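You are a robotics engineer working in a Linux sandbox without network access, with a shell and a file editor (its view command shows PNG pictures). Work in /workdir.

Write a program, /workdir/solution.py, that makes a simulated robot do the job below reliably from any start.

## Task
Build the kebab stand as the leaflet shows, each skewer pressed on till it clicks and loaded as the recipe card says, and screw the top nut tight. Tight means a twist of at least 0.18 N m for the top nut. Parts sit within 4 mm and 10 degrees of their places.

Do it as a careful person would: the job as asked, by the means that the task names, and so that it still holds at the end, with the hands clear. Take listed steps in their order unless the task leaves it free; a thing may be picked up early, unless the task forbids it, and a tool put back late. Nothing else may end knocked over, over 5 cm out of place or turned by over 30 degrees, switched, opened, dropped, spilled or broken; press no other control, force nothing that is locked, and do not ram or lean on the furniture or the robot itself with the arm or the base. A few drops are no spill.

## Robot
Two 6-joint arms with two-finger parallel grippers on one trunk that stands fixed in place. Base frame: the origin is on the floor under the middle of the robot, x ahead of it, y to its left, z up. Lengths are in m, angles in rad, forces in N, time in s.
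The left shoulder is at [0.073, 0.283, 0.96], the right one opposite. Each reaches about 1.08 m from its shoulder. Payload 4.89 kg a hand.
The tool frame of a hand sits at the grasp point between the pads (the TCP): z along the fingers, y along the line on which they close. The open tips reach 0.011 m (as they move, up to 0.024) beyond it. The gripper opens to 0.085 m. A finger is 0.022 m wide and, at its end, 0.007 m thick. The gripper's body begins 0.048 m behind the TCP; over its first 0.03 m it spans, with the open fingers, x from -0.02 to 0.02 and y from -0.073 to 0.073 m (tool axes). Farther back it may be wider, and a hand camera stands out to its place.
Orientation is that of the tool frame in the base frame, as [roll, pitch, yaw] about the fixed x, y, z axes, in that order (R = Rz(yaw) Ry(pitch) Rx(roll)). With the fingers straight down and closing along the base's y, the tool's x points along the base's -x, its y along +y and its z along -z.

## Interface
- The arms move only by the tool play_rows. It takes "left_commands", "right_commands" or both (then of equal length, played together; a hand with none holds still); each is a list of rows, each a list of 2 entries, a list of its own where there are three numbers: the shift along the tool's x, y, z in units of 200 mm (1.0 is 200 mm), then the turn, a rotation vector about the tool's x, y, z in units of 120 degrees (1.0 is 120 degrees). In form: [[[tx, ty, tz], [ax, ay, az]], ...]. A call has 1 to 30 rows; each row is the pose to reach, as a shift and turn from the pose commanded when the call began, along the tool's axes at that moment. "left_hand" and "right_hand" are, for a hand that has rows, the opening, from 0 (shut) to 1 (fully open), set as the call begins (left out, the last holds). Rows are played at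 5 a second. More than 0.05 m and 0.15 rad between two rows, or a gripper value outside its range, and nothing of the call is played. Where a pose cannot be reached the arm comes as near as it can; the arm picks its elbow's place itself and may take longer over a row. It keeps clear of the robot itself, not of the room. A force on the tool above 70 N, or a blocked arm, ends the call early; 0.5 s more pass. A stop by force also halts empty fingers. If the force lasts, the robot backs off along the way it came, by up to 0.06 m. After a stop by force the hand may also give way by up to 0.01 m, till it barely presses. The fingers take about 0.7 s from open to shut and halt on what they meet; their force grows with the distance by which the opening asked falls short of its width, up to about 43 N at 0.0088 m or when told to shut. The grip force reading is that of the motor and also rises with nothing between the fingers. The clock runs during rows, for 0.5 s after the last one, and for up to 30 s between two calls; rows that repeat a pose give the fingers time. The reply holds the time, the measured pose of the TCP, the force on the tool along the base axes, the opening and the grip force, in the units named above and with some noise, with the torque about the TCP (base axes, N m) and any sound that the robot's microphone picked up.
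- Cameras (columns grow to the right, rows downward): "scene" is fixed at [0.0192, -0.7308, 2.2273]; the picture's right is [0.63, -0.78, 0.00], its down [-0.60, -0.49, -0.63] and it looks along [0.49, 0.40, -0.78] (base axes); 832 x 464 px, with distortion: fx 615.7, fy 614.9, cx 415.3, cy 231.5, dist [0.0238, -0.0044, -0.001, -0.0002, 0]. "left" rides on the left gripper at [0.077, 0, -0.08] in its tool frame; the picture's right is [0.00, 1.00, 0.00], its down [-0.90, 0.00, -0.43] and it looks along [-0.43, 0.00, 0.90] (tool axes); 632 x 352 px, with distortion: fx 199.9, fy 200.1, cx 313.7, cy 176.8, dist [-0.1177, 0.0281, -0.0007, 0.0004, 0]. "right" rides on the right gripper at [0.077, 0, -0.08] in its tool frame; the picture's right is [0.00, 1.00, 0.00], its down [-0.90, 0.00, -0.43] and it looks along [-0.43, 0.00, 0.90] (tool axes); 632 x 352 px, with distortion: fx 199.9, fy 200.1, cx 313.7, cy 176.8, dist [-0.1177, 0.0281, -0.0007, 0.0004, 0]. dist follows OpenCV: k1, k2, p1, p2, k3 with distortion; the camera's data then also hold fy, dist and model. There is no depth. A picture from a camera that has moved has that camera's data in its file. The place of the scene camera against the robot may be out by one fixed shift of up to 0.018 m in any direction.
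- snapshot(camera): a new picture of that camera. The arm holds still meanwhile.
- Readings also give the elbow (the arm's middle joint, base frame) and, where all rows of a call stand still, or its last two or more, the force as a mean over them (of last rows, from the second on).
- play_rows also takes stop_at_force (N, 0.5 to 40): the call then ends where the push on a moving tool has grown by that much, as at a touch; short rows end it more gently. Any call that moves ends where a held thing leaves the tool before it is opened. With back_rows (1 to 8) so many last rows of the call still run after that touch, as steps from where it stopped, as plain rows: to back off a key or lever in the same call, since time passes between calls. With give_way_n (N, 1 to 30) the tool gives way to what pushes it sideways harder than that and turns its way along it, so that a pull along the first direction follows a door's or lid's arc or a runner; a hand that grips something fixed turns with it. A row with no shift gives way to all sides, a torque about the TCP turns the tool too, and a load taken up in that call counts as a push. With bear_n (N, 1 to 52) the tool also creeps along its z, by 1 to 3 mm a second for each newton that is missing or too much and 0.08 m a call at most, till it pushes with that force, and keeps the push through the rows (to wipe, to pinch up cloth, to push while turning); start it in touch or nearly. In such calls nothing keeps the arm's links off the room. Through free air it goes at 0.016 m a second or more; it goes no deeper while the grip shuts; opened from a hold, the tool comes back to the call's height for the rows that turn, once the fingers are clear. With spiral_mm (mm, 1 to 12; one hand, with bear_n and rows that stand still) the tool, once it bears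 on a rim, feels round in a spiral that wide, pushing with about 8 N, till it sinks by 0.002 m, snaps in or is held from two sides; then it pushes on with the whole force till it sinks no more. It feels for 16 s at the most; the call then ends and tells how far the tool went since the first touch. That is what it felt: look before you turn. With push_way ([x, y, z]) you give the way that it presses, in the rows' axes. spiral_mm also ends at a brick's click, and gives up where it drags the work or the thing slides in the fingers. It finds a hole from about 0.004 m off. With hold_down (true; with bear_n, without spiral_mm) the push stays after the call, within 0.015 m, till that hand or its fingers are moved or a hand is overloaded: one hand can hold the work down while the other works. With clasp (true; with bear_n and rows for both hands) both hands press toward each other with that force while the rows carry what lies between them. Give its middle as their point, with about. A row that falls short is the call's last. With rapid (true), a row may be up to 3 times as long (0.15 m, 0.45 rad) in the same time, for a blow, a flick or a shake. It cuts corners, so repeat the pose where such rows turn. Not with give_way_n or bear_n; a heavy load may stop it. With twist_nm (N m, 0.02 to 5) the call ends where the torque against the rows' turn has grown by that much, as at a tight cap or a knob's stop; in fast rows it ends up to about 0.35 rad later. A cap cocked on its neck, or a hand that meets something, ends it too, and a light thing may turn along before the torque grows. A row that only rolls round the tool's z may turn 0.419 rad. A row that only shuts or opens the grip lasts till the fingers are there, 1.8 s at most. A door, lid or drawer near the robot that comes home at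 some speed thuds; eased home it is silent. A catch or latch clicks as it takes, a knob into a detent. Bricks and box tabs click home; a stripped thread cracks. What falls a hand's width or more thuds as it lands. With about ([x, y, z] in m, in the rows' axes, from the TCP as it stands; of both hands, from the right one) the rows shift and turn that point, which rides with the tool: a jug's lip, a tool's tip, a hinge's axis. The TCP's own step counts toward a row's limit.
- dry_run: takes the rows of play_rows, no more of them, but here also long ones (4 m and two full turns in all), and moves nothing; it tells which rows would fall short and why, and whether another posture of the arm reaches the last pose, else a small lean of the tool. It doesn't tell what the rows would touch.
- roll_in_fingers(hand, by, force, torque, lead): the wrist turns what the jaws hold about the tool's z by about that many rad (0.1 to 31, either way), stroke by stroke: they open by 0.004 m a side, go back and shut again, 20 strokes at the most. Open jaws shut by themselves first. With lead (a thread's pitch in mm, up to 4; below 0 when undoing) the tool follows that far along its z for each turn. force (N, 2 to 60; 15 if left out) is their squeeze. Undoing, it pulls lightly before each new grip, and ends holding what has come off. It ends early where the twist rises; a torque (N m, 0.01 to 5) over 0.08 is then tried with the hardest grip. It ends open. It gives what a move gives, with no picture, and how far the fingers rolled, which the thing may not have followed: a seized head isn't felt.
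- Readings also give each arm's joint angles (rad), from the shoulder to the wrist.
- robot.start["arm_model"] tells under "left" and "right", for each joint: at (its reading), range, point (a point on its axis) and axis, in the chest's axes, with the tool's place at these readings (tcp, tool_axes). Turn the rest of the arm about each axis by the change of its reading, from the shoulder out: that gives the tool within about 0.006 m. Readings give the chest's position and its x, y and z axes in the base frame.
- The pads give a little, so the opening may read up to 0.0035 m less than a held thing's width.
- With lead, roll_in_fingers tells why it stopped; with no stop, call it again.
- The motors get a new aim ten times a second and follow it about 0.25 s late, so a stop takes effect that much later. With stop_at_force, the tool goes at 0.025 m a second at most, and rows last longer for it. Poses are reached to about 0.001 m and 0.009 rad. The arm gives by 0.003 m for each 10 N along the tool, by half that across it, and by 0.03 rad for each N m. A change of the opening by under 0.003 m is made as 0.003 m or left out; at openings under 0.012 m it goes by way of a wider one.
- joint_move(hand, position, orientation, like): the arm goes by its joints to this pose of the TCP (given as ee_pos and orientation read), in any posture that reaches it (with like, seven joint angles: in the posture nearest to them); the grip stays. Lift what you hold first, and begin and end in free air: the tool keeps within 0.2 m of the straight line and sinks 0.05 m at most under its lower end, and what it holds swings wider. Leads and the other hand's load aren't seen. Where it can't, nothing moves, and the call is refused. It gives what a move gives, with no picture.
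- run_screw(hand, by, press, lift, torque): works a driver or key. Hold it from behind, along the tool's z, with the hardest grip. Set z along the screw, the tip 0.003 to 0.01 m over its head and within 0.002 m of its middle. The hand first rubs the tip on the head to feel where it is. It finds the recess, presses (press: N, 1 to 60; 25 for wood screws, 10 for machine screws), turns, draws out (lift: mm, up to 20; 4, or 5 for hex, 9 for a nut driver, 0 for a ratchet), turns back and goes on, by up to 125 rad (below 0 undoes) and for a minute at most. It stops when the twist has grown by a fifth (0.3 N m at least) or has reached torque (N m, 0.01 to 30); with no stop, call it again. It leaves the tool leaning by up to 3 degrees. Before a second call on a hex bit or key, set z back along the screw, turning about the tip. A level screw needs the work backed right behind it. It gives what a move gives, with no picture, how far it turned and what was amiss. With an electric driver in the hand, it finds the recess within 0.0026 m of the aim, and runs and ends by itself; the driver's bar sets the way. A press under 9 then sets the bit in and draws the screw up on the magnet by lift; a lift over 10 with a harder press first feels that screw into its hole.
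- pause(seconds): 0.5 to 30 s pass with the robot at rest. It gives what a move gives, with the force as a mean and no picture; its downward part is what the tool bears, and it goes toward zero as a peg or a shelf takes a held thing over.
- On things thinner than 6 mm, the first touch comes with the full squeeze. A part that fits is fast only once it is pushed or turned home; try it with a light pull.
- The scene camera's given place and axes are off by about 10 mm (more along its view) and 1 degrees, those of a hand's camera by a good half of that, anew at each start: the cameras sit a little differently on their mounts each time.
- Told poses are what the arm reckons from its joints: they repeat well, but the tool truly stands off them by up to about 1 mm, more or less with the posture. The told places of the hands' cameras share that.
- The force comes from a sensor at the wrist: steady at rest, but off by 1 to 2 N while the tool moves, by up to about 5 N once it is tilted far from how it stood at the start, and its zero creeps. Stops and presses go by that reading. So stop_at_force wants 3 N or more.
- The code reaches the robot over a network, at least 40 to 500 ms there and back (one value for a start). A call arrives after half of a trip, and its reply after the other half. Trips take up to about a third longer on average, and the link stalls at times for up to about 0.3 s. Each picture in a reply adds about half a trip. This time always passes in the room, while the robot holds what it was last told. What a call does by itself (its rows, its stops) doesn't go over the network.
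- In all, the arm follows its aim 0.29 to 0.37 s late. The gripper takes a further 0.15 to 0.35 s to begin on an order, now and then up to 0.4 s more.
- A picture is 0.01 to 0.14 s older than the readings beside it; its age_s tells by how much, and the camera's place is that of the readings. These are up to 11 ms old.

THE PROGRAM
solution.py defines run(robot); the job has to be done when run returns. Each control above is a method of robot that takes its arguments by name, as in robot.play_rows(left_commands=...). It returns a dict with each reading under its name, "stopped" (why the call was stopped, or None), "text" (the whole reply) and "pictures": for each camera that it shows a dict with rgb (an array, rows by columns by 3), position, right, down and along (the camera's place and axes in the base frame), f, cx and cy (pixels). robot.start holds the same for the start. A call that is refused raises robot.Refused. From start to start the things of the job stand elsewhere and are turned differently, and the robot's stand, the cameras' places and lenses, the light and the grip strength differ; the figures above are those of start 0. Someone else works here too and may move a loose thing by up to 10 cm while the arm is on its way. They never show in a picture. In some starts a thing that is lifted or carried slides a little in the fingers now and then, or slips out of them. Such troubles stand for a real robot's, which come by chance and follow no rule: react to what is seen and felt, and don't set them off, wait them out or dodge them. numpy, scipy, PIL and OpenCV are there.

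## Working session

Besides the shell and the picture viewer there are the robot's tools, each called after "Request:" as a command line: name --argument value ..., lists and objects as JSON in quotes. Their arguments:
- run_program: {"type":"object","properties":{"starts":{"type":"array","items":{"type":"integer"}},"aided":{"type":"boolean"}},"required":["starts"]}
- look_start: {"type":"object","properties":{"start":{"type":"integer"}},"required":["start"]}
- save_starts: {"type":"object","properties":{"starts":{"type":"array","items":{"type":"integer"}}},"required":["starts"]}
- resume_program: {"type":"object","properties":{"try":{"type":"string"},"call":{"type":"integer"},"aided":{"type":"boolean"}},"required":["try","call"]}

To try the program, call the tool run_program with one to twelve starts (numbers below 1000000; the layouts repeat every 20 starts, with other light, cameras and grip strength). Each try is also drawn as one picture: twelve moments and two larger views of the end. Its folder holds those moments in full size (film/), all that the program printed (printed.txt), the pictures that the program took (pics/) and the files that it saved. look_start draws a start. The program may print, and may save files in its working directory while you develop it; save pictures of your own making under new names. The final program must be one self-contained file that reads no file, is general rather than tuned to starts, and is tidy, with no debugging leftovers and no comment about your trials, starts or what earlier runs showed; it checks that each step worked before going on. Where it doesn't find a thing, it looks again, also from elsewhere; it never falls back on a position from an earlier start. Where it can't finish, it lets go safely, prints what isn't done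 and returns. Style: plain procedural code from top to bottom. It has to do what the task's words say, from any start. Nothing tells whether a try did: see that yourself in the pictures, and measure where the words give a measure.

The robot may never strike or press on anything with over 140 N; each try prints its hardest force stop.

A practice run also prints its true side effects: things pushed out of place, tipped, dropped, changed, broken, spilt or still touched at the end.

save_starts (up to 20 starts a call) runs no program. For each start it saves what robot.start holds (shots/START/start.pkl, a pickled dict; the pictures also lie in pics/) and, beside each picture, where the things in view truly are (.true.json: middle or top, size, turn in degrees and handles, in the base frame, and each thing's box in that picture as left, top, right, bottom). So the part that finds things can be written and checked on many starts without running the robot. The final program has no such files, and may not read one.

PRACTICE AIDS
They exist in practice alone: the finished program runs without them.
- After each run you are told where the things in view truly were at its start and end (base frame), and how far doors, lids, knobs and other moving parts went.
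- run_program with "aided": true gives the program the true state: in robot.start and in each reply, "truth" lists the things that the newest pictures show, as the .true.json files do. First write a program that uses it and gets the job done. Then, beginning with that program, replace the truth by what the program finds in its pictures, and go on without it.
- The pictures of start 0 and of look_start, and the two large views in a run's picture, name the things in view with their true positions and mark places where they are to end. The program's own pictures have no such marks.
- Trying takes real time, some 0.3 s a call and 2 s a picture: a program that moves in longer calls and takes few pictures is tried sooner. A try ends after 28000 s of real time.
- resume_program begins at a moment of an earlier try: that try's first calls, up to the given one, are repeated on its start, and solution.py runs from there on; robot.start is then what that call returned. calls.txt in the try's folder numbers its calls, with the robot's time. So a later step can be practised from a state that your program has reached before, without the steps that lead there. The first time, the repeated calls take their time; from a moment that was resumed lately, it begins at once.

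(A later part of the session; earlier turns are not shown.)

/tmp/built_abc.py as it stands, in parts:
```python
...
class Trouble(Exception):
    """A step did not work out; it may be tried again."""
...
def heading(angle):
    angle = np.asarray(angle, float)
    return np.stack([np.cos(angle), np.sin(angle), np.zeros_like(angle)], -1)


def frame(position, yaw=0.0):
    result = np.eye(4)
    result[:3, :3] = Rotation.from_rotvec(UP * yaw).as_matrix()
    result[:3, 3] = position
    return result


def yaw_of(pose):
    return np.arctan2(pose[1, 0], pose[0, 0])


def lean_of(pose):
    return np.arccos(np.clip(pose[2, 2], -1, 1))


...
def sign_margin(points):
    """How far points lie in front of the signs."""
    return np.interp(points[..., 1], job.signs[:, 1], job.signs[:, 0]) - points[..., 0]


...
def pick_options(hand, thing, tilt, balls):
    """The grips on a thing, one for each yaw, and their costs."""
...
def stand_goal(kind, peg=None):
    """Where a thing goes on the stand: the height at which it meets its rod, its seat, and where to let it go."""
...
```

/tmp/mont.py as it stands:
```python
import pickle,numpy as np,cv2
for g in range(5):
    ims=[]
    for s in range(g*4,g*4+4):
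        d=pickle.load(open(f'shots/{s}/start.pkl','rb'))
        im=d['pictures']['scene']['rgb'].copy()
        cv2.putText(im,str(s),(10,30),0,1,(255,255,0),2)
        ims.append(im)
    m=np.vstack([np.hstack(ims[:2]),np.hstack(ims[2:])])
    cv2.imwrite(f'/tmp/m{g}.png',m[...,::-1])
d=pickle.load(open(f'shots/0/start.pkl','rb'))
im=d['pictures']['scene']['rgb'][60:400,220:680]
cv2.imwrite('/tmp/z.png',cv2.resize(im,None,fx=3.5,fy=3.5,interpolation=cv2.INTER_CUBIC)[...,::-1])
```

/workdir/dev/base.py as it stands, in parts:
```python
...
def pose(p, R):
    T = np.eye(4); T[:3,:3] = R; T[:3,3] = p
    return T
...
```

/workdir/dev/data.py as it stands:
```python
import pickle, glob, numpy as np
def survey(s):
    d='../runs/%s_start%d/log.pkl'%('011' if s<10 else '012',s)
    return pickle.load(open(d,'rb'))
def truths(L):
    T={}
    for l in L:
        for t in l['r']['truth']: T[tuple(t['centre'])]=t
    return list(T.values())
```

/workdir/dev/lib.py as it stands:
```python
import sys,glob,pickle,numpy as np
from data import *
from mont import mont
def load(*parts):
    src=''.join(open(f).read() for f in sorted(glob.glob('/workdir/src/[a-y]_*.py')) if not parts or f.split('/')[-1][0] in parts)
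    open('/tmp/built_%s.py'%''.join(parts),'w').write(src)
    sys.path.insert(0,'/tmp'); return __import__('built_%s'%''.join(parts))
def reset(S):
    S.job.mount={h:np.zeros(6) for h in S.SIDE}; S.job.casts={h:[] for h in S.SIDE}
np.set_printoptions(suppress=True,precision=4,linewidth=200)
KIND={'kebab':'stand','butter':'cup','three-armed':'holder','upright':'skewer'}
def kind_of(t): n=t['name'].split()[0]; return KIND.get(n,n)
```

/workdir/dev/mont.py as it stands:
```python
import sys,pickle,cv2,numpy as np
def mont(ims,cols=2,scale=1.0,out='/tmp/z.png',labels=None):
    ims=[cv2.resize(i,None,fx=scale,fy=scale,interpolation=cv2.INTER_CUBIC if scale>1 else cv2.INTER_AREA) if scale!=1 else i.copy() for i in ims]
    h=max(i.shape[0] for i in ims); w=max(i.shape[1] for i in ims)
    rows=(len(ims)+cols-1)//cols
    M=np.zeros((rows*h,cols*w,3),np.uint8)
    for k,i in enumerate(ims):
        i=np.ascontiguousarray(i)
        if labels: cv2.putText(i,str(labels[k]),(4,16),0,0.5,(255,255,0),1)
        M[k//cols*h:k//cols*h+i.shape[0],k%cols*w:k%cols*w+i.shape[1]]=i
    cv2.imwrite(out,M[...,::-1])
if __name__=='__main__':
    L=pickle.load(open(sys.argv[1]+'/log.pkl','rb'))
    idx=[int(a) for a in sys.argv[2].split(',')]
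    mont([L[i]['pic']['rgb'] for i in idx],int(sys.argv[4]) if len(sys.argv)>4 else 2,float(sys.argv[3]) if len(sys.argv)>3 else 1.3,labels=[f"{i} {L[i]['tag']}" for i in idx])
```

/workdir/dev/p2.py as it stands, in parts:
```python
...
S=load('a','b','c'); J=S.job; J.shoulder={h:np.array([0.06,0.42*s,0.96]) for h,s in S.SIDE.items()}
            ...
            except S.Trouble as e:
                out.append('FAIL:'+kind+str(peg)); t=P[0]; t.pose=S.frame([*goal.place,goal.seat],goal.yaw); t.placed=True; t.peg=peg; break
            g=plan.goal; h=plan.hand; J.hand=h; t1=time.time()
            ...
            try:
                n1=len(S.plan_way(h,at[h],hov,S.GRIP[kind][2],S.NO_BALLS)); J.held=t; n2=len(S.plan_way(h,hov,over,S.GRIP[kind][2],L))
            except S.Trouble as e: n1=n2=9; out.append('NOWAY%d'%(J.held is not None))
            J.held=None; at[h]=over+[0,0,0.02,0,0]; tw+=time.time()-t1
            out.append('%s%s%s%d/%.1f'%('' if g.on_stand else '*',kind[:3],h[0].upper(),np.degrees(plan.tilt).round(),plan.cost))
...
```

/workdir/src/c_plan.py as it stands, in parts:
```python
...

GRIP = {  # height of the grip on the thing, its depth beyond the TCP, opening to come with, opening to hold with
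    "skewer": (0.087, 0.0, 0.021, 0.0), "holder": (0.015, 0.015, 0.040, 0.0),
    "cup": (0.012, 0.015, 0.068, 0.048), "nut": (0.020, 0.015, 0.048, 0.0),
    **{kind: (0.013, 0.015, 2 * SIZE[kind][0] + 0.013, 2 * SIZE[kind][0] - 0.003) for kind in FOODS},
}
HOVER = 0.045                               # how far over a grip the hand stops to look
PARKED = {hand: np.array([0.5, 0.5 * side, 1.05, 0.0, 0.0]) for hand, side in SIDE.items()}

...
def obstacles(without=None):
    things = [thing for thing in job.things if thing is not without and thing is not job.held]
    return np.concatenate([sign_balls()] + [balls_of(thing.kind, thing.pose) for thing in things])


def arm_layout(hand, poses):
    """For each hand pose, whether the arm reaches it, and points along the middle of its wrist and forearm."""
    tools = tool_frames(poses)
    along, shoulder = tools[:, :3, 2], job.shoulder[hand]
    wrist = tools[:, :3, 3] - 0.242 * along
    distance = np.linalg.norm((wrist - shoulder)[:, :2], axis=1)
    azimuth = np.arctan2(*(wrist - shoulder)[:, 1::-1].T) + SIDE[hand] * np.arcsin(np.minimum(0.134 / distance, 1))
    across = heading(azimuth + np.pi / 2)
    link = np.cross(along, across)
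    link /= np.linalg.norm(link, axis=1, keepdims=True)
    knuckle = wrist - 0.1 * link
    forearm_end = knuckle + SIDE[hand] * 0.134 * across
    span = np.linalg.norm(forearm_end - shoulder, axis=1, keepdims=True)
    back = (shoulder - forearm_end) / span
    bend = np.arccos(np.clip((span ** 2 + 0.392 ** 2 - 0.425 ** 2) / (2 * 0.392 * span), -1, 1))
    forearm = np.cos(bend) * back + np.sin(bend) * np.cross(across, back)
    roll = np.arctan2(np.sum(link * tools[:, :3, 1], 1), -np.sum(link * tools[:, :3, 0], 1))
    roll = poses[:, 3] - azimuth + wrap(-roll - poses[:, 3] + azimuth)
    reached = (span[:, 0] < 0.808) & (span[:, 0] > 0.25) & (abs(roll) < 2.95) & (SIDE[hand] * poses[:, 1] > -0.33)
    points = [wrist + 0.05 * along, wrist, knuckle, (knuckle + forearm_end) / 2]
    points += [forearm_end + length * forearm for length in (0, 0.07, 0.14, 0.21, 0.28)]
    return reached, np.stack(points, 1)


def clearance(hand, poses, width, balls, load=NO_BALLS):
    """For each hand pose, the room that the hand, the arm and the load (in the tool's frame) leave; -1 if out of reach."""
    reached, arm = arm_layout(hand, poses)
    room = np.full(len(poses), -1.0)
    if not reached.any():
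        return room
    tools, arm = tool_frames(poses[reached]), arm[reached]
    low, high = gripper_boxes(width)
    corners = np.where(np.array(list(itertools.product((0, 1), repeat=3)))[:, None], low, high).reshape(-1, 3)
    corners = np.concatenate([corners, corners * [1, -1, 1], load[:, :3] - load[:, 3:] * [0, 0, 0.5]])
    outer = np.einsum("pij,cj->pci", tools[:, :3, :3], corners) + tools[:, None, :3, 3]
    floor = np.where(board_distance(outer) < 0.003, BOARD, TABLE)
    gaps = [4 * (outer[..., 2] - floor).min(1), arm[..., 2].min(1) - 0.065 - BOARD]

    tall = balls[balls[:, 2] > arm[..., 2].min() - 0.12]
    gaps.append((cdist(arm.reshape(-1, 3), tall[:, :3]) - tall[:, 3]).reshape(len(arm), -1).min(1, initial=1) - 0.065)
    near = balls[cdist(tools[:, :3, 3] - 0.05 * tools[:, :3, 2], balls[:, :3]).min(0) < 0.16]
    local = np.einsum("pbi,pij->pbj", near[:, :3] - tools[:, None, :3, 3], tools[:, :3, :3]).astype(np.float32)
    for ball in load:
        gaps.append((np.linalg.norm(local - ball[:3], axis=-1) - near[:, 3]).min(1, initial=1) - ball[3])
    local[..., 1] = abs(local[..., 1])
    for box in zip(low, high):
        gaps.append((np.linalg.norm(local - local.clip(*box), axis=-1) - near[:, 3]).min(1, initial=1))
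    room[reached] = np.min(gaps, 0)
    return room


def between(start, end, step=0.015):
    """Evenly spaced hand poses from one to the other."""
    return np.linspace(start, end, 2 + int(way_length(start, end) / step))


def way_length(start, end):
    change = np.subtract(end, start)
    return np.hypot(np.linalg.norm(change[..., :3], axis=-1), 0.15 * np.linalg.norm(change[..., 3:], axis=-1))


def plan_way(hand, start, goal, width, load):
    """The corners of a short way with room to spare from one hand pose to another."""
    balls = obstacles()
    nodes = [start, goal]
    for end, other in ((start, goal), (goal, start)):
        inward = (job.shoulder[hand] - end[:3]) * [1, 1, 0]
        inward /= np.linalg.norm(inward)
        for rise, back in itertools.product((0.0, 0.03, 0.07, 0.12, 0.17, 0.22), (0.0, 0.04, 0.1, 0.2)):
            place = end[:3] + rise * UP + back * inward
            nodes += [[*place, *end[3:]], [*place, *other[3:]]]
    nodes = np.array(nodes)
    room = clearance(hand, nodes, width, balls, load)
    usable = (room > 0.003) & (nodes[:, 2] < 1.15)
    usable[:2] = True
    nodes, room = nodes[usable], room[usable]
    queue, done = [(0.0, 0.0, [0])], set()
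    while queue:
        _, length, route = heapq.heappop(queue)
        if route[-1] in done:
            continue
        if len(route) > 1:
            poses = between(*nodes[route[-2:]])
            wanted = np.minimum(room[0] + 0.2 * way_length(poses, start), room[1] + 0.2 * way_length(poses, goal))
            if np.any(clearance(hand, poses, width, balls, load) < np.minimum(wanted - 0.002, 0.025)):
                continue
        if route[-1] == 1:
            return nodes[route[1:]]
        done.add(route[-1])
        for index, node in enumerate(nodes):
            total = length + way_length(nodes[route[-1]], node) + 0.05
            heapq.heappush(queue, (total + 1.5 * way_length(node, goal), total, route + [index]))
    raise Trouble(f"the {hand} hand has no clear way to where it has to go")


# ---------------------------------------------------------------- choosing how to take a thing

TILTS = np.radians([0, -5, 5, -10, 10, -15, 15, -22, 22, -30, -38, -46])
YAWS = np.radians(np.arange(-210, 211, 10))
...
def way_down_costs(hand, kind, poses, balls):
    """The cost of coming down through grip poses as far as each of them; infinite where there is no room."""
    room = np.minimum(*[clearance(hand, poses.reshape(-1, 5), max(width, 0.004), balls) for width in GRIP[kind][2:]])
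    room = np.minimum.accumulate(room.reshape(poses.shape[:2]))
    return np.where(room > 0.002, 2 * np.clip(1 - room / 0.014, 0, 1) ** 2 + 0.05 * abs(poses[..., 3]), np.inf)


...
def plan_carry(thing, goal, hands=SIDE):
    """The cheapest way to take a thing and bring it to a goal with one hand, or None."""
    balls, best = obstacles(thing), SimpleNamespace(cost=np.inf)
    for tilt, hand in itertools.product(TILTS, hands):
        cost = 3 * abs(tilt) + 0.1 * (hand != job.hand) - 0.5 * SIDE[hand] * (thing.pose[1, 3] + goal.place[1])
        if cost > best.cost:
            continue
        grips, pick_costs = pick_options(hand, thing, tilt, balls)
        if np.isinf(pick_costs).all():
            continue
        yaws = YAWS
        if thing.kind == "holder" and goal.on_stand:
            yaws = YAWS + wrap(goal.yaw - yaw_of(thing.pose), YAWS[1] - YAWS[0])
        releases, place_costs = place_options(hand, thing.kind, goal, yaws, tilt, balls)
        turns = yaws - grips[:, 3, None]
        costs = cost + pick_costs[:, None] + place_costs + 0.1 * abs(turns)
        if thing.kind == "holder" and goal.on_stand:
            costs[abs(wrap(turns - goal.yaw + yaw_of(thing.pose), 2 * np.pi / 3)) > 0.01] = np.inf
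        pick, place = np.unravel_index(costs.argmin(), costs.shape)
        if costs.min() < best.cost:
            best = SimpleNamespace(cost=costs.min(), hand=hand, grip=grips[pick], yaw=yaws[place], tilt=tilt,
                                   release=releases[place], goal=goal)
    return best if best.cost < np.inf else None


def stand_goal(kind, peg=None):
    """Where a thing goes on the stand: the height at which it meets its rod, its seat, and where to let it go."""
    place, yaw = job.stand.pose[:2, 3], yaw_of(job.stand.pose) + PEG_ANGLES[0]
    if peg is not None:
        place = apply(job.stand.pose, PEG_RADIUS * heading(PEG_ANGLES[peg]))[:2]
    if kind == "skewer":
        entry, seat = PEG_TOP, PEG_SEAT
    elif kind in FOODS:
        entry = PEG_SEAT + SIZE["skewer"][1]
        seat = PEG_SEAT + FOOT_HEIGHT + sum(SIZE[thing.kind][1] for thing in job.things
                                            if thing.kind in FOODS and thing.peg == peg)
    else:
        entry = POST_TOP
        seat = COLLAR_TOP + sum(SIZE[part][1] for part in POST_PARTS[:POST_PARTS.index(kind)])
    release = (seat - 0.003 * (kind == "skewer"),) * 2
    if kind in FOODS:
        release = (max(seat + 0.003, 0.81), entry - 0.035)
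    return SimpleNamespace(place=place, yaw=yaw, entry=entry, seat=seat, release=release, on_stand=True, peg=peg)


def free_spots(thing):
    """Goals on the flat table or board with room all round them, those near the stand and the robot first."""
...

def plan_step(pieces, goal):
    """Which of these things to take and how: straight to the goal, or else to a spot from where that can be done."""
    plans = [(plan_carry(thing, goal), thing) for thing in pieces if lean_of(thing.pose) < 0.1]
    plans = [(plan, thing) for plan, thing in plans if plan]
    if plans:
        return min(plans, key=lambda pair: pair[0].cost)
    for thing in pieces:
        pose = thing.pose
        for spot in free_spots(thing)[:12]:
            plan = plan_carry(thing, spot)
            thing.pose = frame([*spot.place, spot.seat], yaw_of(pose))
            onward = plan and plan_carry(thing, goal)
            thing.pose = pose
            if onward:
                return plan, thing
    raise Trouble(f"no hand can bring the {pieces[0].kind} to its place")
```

```bash
cd /workdir; python3 - <<'E'
p='src/c_plan.py'; s=open(p).read()
a=s.index('GRIP = {'); b=s.index('PARKED =')
s=s[:a]+'''GRIP = {  # height of the grip on the thing, its depth beyond the TCP, the thing's width there, opening to hold with
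    "skewer": (0.112, 0.0, 0.005, 0.0), "holder": (0.015, 0.015, 0.024, 0.0),
    "cup": (0.012, 0.015, 0.054, 0.048), "nut": (0.020, 0.015, 0.033, 0.0),
    **{kind: (0.013, 0.015, 2 * SIZE[kind][0], 2 * SIZE[kind][0] - 0.003) for kind in FOODS},
}
PLAY = 0.014                                # how much wider than a thing the fingers open for it
HOVER = 0.055                               # how far over a grip the hand stops to look
'''+s[b:]
s=s.replace('''    room = np.minimum(*[clearance(hand, poses.reshape(-1, 5), max(width, 0.004), balls) for width in GRIP[kind][2:]])
''','''    room = np.minimum(*[clearance(hand, poses.reshape(-1, 5), GRIP[kind][2] + play, balls) for play in (0, PLAY)])
''')
s=s.replace("TILTS = np.radians([0, -5, 5, -10, 10, -15, 15, -22, 22, -30, -38, -46])","TILTS = np.radians([0, -5, 5, -10, -15, 10, -20, -25, 15, -32, -39, -46])")
s=s.replace("cost = 3 * abs(tilt) + 0.1 *","cost = max(4 * tilt, -2 * tilt) + 0.1 *")
s=s.replace('''release = (seat - 0.003 * (kind == "skewer"),) * 2''','''release = (seat, seat)''')
open(p,'w').write(s)
p='dev/p2.py'; s=open(p).read()
s=s.replace("S.GRIP[kind][2],S.NO_BALLS","S.GRIP[kind][2]+S.PLAY,S.NO_BALLS").replace("at[h]=over+[0,0,0.02,0,0]","at[h]=over+[0,0,0.03,0,0]")
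s=s.replace("out.append('FAIL:'+kind+str(peg)); t=P[0];","t=P[0]; out.append('FAIL:'+kind+str(peg)+str(t.pose[:3,3].round(3)));")
open(p,'w').write(s)
E
cd dev; export OMP_NUM_THREADS=1; (python3 p2.py 0 1 2 5 8 9 19 > /tmp/p2a.txt 2>&1 &) ; timeout 550 python3 p2.py 11 12 13 15 16 17 18 > /tmp/p2b.txt 2>&1; sleep 45; cat /tmp/p2a.txt /tmp/p2b.txt
```

```text
0 [0.85 0.  ] t 31/6 skeR0/0.1 NOWAY1 skeR10/0.9 skeR0/0.4 corL0/0.6 oniL-10/1.6 couL5/1.6 oniL0/0.8 couR-46/4.3 tomL0/1.4 *couL0/0.4 couL-10/1.4 tomL15/2.1 corL0/0.9 tomL-20/1.2 *corL0/-0.2 corL-10/1.3 oniL0/0.8 holR5/2.0 cupR5/0.5 nutR5/0.7
1 [ 0.78 -0.11] t 31/5 skeR0/-0.1 skeR0/0.1 skeR0/0.2 corR0/0.7 oniR0/0.9 couL0/1.3 oniL-15/1.2 couR0/1.3 tomL0/1.4 couL5/1.5 tomR-15/1.9 corL0/0.8 tomL10/1.2 corL10/1.2 *oniL0/-0.1 oniL0/0.7 holR0/1.5 cupR0/-0.0 nutR0/0.1
2 [ 0.84 -0.07] t 24/7 skeR0/0.1 skeR5/0.5 skeR0/0.3 corL0/0.7 oniR5/1.4 couL-10/1.8 oniL0/0.9 couL-20/2.6 tomL-10/1.9 *couL0/-0.2 couL0/0.9 tomR15/2.7 corR0/0.9 tomR-25/1.7 *corL0/0.2 corR5/1.0 oniL-15/1.6 holR0/1.6 cupR0/0.0 nutR0/0.2
5 [ 0.84 -0.02] t 28/6 skeR0/0.1 skeR10/0.9 skeR0/0.4 corL-5/0.9 oniR10/1.7 couL-5/1.6 oniL0/0.7 couL15/2.1 tomL-5/1.6 couL-25/1.8 tomR10/2.2 *corL0/-0.1 corR0/1.1 tomL-5/0.9 *corL0/0.1 corR10/1.4 FAIL:onion2[ 0.983 -0.031  0.74 ] holR0/1.5 cupR0/0.1 nutR5/0.6
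8 [ 0.67 -0.16] t 40/5 skeR0/0.1 skeR0/0.2 skeR0/0.3 corR0/0.7 oniR0/1.1 couR0/1.4 oniR0/1.0 couL0/1.4 tomR0/1.5 couL0/1.1 tomL-5/1.3 corL0/1.0 tomL0/0.9 corR0/0.7 oniL0/1.0 holR0/1.6 cupR0/0.2 nutR0/0.3
9 [ 0.74 -0.12] t 36/4 skeR0/0.0 skeR0/0.1 skeR0/0.3 corR0/0.6 oniR0/0.8 couR0/1.4 oniL0/0.9 couL5/1.5 tomL0/1.4 couL0/1.0 tomR-5/1.3 *corL0/0.0 corL0/1.0 tomR-5/1.0 *corL0/-0.0 corR0/0.6 oniL0/0.9 holR0/1.4 cupR0/0.1 nutR0/0.1
9 [ 0.74 -0.12] t 79/4 NOWAY0 skeR-5/0.5 NOWAY0 skeR-5/0.6 NOWAY0 skeR10/0.8 corR0/0.8 oniR0/1.0 couR0/1.5 oniL0/1.1 couL5/1.6 tomL0/1.6 couL0/1.3 tomR0/1.5 *corL0/-0.0 corL0/1.2 tomR5/1.1 *corL0/-0.0 corR0/0.8 oniL0/1.1 FAIL:holderNone cupR0/0.2 FAIL:nutNone
11 [ 0.86 -0.19] t 27/4 skeR0/-0.1 skeR0/0.2 skeR0/0.3 corR0/0.5 oniR0/1.0 couR0/1.3 *oniL0/-0.1 oniR0/0.8 couR-32/2.2 tomL-20/2.4 *couL-25/1.0 couR0/0.9 tomL-25/2.5 corR0/1.0 *tomL0/-0.0 tomR0/0.7 *corL0/0.1 corR0/0.7 oniL-20/1.7 holR0/1.6 cupR0/-0.0 nutR0/0.1
12 [ 0.84 -0.03] t 27/5 skeR0/0.1 NOWAY1 skeR5/0.6 skeR0/0.4 corL0/0.6 oniR10/1.8 couR0/1.4 oniL0/0.8 couL15/2.0 tomL-5/1.6 couL0/0.9 tomL15/2.2 corR0/1.1 tomL-39/2.9 corR10/1.4 oniL-5/1.0 holR0/1.5 cupR0/0.1 nutR0/0.3
13 [ 0.9  -0.16] t 23/6 NOWAY1 skeR10/0.6 skeR0/0.0 skeR0/0.1 corR10/1.3 oniR0/0.8 couR0/1.1 oniR10/1.4 *couL0/-0.1 couR0/1.3 tomR0/1.4 couL-46/4.2 tomR-20/2.2 corR0/0.9 NOWAY0 *tomL-32/1.5 tomR10/1.2 *corL0/-0.1 corR0/0.6 oniL-20/1.6 holR10/2.1 cupR0/0.0 nutR5/0.4
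15 [ 0.92 -0.17] t 19/5 NOWAY1 skeR15/1.0 skeR0/0.1 skeR0/0.1 corR15/1.7 oniR0/0.8 couR5/1.5 *oniR0/0.2 oniR15/1.8 couR-25/2.0 tomL-25/2.3 *couL-20/0.8 couR15/1.9 *tomL-20/0.9 tomR-5/1.4 corL-25/1.9 *tomL0/-0.2 tomR15/1.5 corR-46/2.2 oniL-25/1.7 holR5/1.8 cupR5/0.3 nutR10/0.8
16 [0.84 0.03] t 23/4 skeL0/0.4 NOWAY1 skeL5/0.9 skeR0/0.5 corL0/0.6 oniL10/1.4 couL0/1.2 oniL-5/0.9 couL10/1.7 tomL0/1.4 couR-20/1.9 tomL10/2.0 corL0/0.9 tomL-15/1.1 corL10/1.2 oniL-20/1.4 holR5/2.0 cupR5/0.5 nutR5/0.8
17 [ 0.86 -0.02] t 24/5 skeR0/0.1 NOWAY1 skeR10/0.9 skeR0/0.4 corL0/0.6 oniL15/2.0 couL-10/1.6 oniL0/0.8 couL-46/3.4 tomL-10/1.8 *couL0/-0.2 couL0/0.9 tomL15/2.2 corR0/1.1 *tomL-15/0.9 tomL0/0.7 corL15/1.6 *oniL0/0.1 oniR0/1.0 holR5/1.8 cupR5/0.5 nutR5/0.7
18 [ 0.84 -0.12] t 28/13 skeR0/0.0 NOWAY1 skeR0/0.1 skeR0/0.3 corR0/0.8 oniR0/0.8 couR-20/2.0 oniL-5/1.0 couL-46/3.4 tomR5/1.8 *couL-15/0.8 couR0/1.1 tomR-20/2.7 NOWAY1 corL-39/3.1 NOWAY0 tomL-32/1.7 *corL0/-0.2 corR0/0.6 oniL-20/1.7 holR0/1.5 cupR0/0.1 nutR0/0.1
```

```bash
cd /workdir; python3 - <<'E'
p='src/c_plan.py'; s=open(p).read()
s=s.replace('''    points = [wrist + 0.05 * along, wrist, knuckle, (knuckle + forearm_end) / 2]
    points += [forearm_end + length * forearm for length in (0, 0.07, 0.14, 0.21, 0.28)]
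''','''    points = [wrist + 0.06 * along, wrist + 0.03 * along, (knuckle + forearm_end) / 2]
    points += [wrist - length * link for length in (0, 0.04, 0.08, 0.115)]
    points += [forearm_end + length * forearm for length in (0, 0.05, 0.1, 0.15, 0.2, 0.25)]
''')
s=s.replace('''    gaps = [4 * (outer[..., 2] - floor).min(1), arm[..., 2].min(1) - 0.065 - BOARD]

    tall = balls[balls[:, 2] > arm[..., 2].min() - 0.12]
    gaps.append((cdist(arm.reshape(-1, 3), tall[:, :3]) - tall[:, 3]).reshape(len(arm), -1).min(1, initial=1) - 0.065)
''','''    tall = balls[balls[:, 2] > arm[..., 2].min() - 0.12]
    to_arm = (cdist(arm.reshape(-1, 3), tall[:, :3]) - tall[:, 3]).reshape(len(arm), -1).min(1, initial=1)
    gaps = [4 * (outer[..., 2] - floor).min(1), (np.minimum(to_arm, arm[..., 2].min(1) - BOARD) - 0.048) / 2]
''')
a=s.index('def plan_way'); b=s.index('# ---------------------------------------------------------------- choosing')
s=s[:a]+'''def plan_way(hand, start, goal, width, load):
    """The corners of a short way with room to spare from one hand pose to another."""
    balls, nodes = obstacles(), [start, goal]
    for end, other in ((start, goal), (goal, start)):
        inward = np.arctan2(*(job.shoulder[hand] - end[:3])[1::-1])
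        shifts = [np.zeros(3)] + [back * heading(inward + turn) for back in (0.04, 0.1, 0.2) for turn in (-0.8, 0, 0.8)]
        for rise, shift, source in itertools.product((0.0, 0.03, 0.07, 0.12, 0.19), shifts, (end, other)):
            nodes.append([*(end[:3] + rise * UP + shift), *source[3:]])
    nodes = np.array(nodes)
    room = clearance(hand, nodes, width, balls, load)

    def wanted(poses, margin):
        near_ends = [room[end] - 0.002 + 5 * margin * way_length(poses, nodes[end]) for end in (0, 1)]
        return np.minimum(np.minimum(*near_ends), margin)

    for margin in (0.025, 0.012, 0.004):
        open_nodes = set(np.flatnonzero((room > wanted(nodes, margin)) & (nodes[:, 2] < 1.15))) | {0, 1}
        queue = [(0.0, 0.0, [0])]
        for _ in range(20000):
            if not queue:
                break
            _, length, route = heapq.heappop(queue)
            if route[-1] not in open_nodes:
                continue
            poses = between(nodes[route[-2:][0]], nodes[route[-1]])
            if np.any(clearance(hand, poses, width, balls, load) < wanted(poses, margin)):
                continue
            if route[-1] == 1:
                return nodes[route[1:]]
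            open_nodes.remove(route[-1])
            for index in open_nodes:
                total = length + way_length(nodes[route[-1]], nodes[index]) + 0.05
                heapq.heappush(queue, (total + 2 * way_length(nodes[index], goal), total, route + [index]))
    raise Trouble(f"the {hand} hand has no clear way to where it has to go")


'''+s[b:]
a=s.index('def plan_step')
s=s[:a]+'''def plan_step(pieces, goal):
    """Which of these things to take and how: straight to the goal, or to a spot from where that is easier."""
    options = [(plan_carry(thing, goal), thing) for thing in pieces if lean_of(thing.pose) < 0.1]
    options = [(plan.cost, plan, thing) for plan, thing in options if plan]
    if not any(cost < 2.4 for cost, _, _ in options) and pieces[0].kind != "skewer":
        for thing in pieces:
            pose = thing.pose
            for spot in free_spots(thing)[:10]:
                plan = plan_carry(thing, spot)
                thing.pose = frame([*spot.place, spot.seat], yaw_of(pose))
                onward = plan and plan_carry(thing, goal)
                thing.pose = pose
                if onward:
                    options.append((plan.cost + onward.cost + 0.5, plan, thing))
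                    break
    if not options:
        raise Trouble(f"no hand can bring the {pieces[0].kind} to its place")
    return min(options, key=lambda option: option[0])[1:]
'''
open(p,'w').write(s)
E
cd dev; export OMP_NUM_THREADS=1; (python3 p2.py 0 2 5 12 19 > /tmp/p2c.txt 2>&1 &) ; timeout 550 python3 p2.py 11 13 15 17 18 > /tmp/p2b.txt 2>&1; sleep 15; cat /tmp/p2c.txt /tmp/p2b.txt
```

```text
0 [0.85 0.  ] t 54/32 skeR0/0.1 skeR10/0.9 skeR0/0.4 corL0/0.6 oniL-10/1.6 couL5/1.6 oniL0/0.8 *couL0/0.4 couL-10/2.1 tomL0/1.3 NOWAY1 couR-46/3.3 tomL15/2.2 corL0/0.9 tomL-20/1.2 *corL0/-0.2 corL-10/1.3 oniL0/0.8 holR5/2.0 cupR5/0.5 nutR5/0.7
2 [ 0.84 -0.07] t 29/7 skeR0/0.1 skeR5/0.5 skeR0/0.3 corL0/0.7 oniR5/1.4 couL-10/1.8 oniL0/0.9 *couL0/-0.2 couR5/1.7 tomL-10/2.0 couL-15/1.4 tomR15/2.7 corR0/0.9 tomR-25/1.7 *corL0/0.2 corR5/1.0 oniL-15/1.6 holR0/1.6 cupR0/0.0 nutR0/0.2
5 [ 0.84 -0.02] t 29/4 skeR0/0.1 skeR10/0.9 skeR0/0.4 corL-5/0.9 oniR10/1.7 couL-5/1.6 oniL0/0.7 couL15/2.1 tomL-5/1.6 couL-25/1.8 tomR10/2.2 *corL0/-0.1 corR0/1.1 tomL-5/0.9 *corL0/0.1 corR10/1.4 FAIL:onion2[ 0.983 -0.031  0.74 ] holR0/1.5 cupR0/0.1 nutR5/0.6
12 [ 0.84 -0.03] t 33/7 skeR0/0.1 skeR5/0.6 skeR0/0.4 corL0/0.6 oniR10/1.8 couR0/1.4 oniL0/0.8 couL15/2.0 tomL-5/1.6 couL0/0.9 tomL15/2.2 corR0/1.1 tomL-39/2.9 corR10/1.4 oniL-5/1.0 holR0/1.5 cupR0/0.1 nutR0/0.3
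11 [ 0.86 -0.19] t 34/3 skeR0/-0.1 skeR0/0.2 skeR0/0.3 corR0/0.5 oniR0/1.0 couR0/1.3 *oniL0/-0.1 oniR0/0.8 couR-32/2.2 *tomL0/-0.1 tomR0/1.5 *couL-25/1.1 couR0/0.9 *tomL0/-0.0 tomR-5/1.5 corR0/0.9 *tomL-20/1.0 tomR0/0.7 *corL0/0.1 corR0/0.7 oniL-20/1.7 holR0/1.6 cupR0/-0.0 nutR0/0.1
13 [ 0.9  -0.16] t 26/5 skeR10/0.6 skeR0/0.0 skeR0/0.1 corR10/1.3 oniR0/0.8 couR0/1.1 oniR10/1.4 *couL0/-0.1 couR0/1.3 tomR0/1.4 *couL5/0.3 couR10/1.6 tomR-20/2.1 corR0/0.9 *tomL-32/1.5 tomR10/1.2 *corL0/-0.1 corR0/0.6 oniL-20/1.6 holR10/2.1 cupR0/0.0 nutR5/0.4
15 [ 0.92 -0.17] t 23/5 skeR15/1.0 skeR0/0.1 skeR0/0.1 corR15/1.7 oniR0/0.8 couR5/1.5 *oniL0/-0.1 oniR15/1.9 couR-25/2.0 tomL-25/2.3 *couL-20/0.8 couR15/1.9 *tomL0/-0.1 tomR-5/1.4 corL-25/1.9 *tomL-20/0.8 tomR15/1.5 corR-46/2.2 *oniR0/0.2 oniR0/0.7 holR5/1.7 cupR5/0.3 nutR10/0.8
17 [ 0.86 -0.02] t 26/5 skeR0/0.1 skeR10/0.9 skeR0/0.4 corL0/0.6 oniL15/2.0 couL-10/1.6 oniL0/0.8 *couL0/-0.2 couL15/2.2 tomL-10/1.8 couL-25/1.8 tomL15/2.2 corR0/1.1 *tomL-15/0.9 tomL0/0.7 corL15/1.6 *oniL0/0.1 oniR0/1.0 holR5/1.8 cupR5/0.5 nutR5/0.7
18 [ 0.84 -0.12] t 35/5 skeR0/0.0 skeR0/0.1 skeR0/0.3 corR0/0.8 oniR0/0.8 couR-20/2.0 oniL-5/1.0 *couL0/-0.2 couR0/1.3 tomR5/1.7 *couL-15/0.8 couR0/1.1 *tomL-5/0.4 tomR0/1.4 *corL0/-0.1 corR0/1.0 tomL-32/1.8 *corL-39/1.6 corR0/0.6 oniL-20/1.7 holR0/1.5 cupR0/0.1 nutR0/0.1
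```

```bash
cd /workdir/dev; cat > p3.py <<'E'
from lib import *
S=load('a','b','c'); J=S.job; J.shoulder={h:np.array([0.06,0.42*s,0.96]) for h,s in S.SIDE.items()}
for s,xy in ((5,(0.983,-0.031)),(0,(1.038,-0.006))):
    J.things,J.signs,J.board,J.table=pickle.load(open('/tmp/world%d.pkl'%s,'rb')); J.held=None; J.hand='right'
    J.stand=[t for t in J.things if t.kind=='stand'][0]
    t=min(J.things,key=lambda t:np.linalg.norm(t.pose[:2,3]-xy)); print(s,t.kind,t.pose[:3,3],'sign margin',S.sign_margin(t.pose[:3,3]),'stand',J.stand.pose[:2,3],np.degrees(S.yaw_of(J.stand.pose)))
    print(J.signs[(abs(J.signs[:,1]-xy[1])<0.15)][::10,:2].T)
    for with_sk in (0,1):
        if with_sk:
            for k,u in enumerate([u for u in J.things if u.kind=='skewer']): g=S.stand_goal('skewer',k); u.pose=S.frame([*g.place,g.seat])
        for h in S.SIDE:
            for tilt in list(S.TILTS)+[0.35,0.44,0.55]:
                g,c=S.pick_options(h,t,tilt,S.obstacles(t))
                if np.isfinite(c).any(): print(with_sk,h,np.degrees(tilt).round(),np.degrees(g[np.isfinite(c),3]).round(),c[np.isfinite(c)].round(1))
E
python3 p3.py
```

```text
5 onion [ 0.9834 -0.0306  0.74  ] sign margin 0.2546102474212447 stand [ 0.8399 -0.0205] -89.9645400971373
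[[ 1.036  1.036  1.034  1.034  1.034  1.034  1.034  1.238  1.238  1.238  1.114  1.11   1.106  1.104  1.1  ]
 [-0.18  -0.16  -0.14  -0.12  -0.1   -0.08  -0.06  -0.04  -0.02   0.     0.02   0.04   0.06   0.08   0.1  ]]
0 right -25.0 [-150. -140. -130.  180.] [0.1 0.2 0.5 0.6]
0 right -32.0 [-150. -140. -130. -120.] [0.1 0.2 0.5 0.9]
0 right -39.0 [-150. -140. -130. -120. -110.] [0.9 0.4 0.6 1.  1. ]
0 right -46.0 [-120. -110.] [1.1 1.1]
0 right 25.0 [10. 20. 30. 40. 50.] [0.4 0.  0.  0.1 0.4]
0 right 32.0 [20. 30. 40. 50. 60.] [0.4 0.  0.1 0.5 0.8]
0 left -32.0 [130. 140. 150.] [0.2 0.1 0.4]
0 left -39.0 [120. 130. 140.] [0.7 0.3 0.3]
0 left -46.0 [110. 120. 130. 140.] [1.1 0.9 0.8 0.8]
0 left 32.0 [-50. -40. -30. -20.] [0.2 0.  0.2 1.4]
1 right -25.0 [-150.] [1.1]
1 right -32.0 [-120.] [0.9]
1 right -39.0 [-120. -110.] [1. 1.]
1 right -46.0 [-120. -110.] [1.1 1.1]
1 right 25.0 [30.] [1.]
1 right 32.0 [60.] [0.8]
1 left -46.0 [110.] [1.1]
0 courgette [ 1.039 -0.06   0.74 ] sign margin 0.19900040778135963 stand [0.848  0.0026] -90.62204131671041
[[ 1.04   1.04   1.04   1.238  1.238  1.238  1.238  1.238  1.146  1.07   1.068  1.07   1.076  1.08   1.086]
 [-0.156 -0.136 -0.116 -0.096 -0.076 -0.056 -0.036 -0.016  0.004  0.024  0.044  0.064  0.084  0.104  0.124]]
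0 right -39.0 [-150.] [0.8]
1 right -39.0 [-150.] [0.8]
1 right -46.0 [-150.] [0.7]
```

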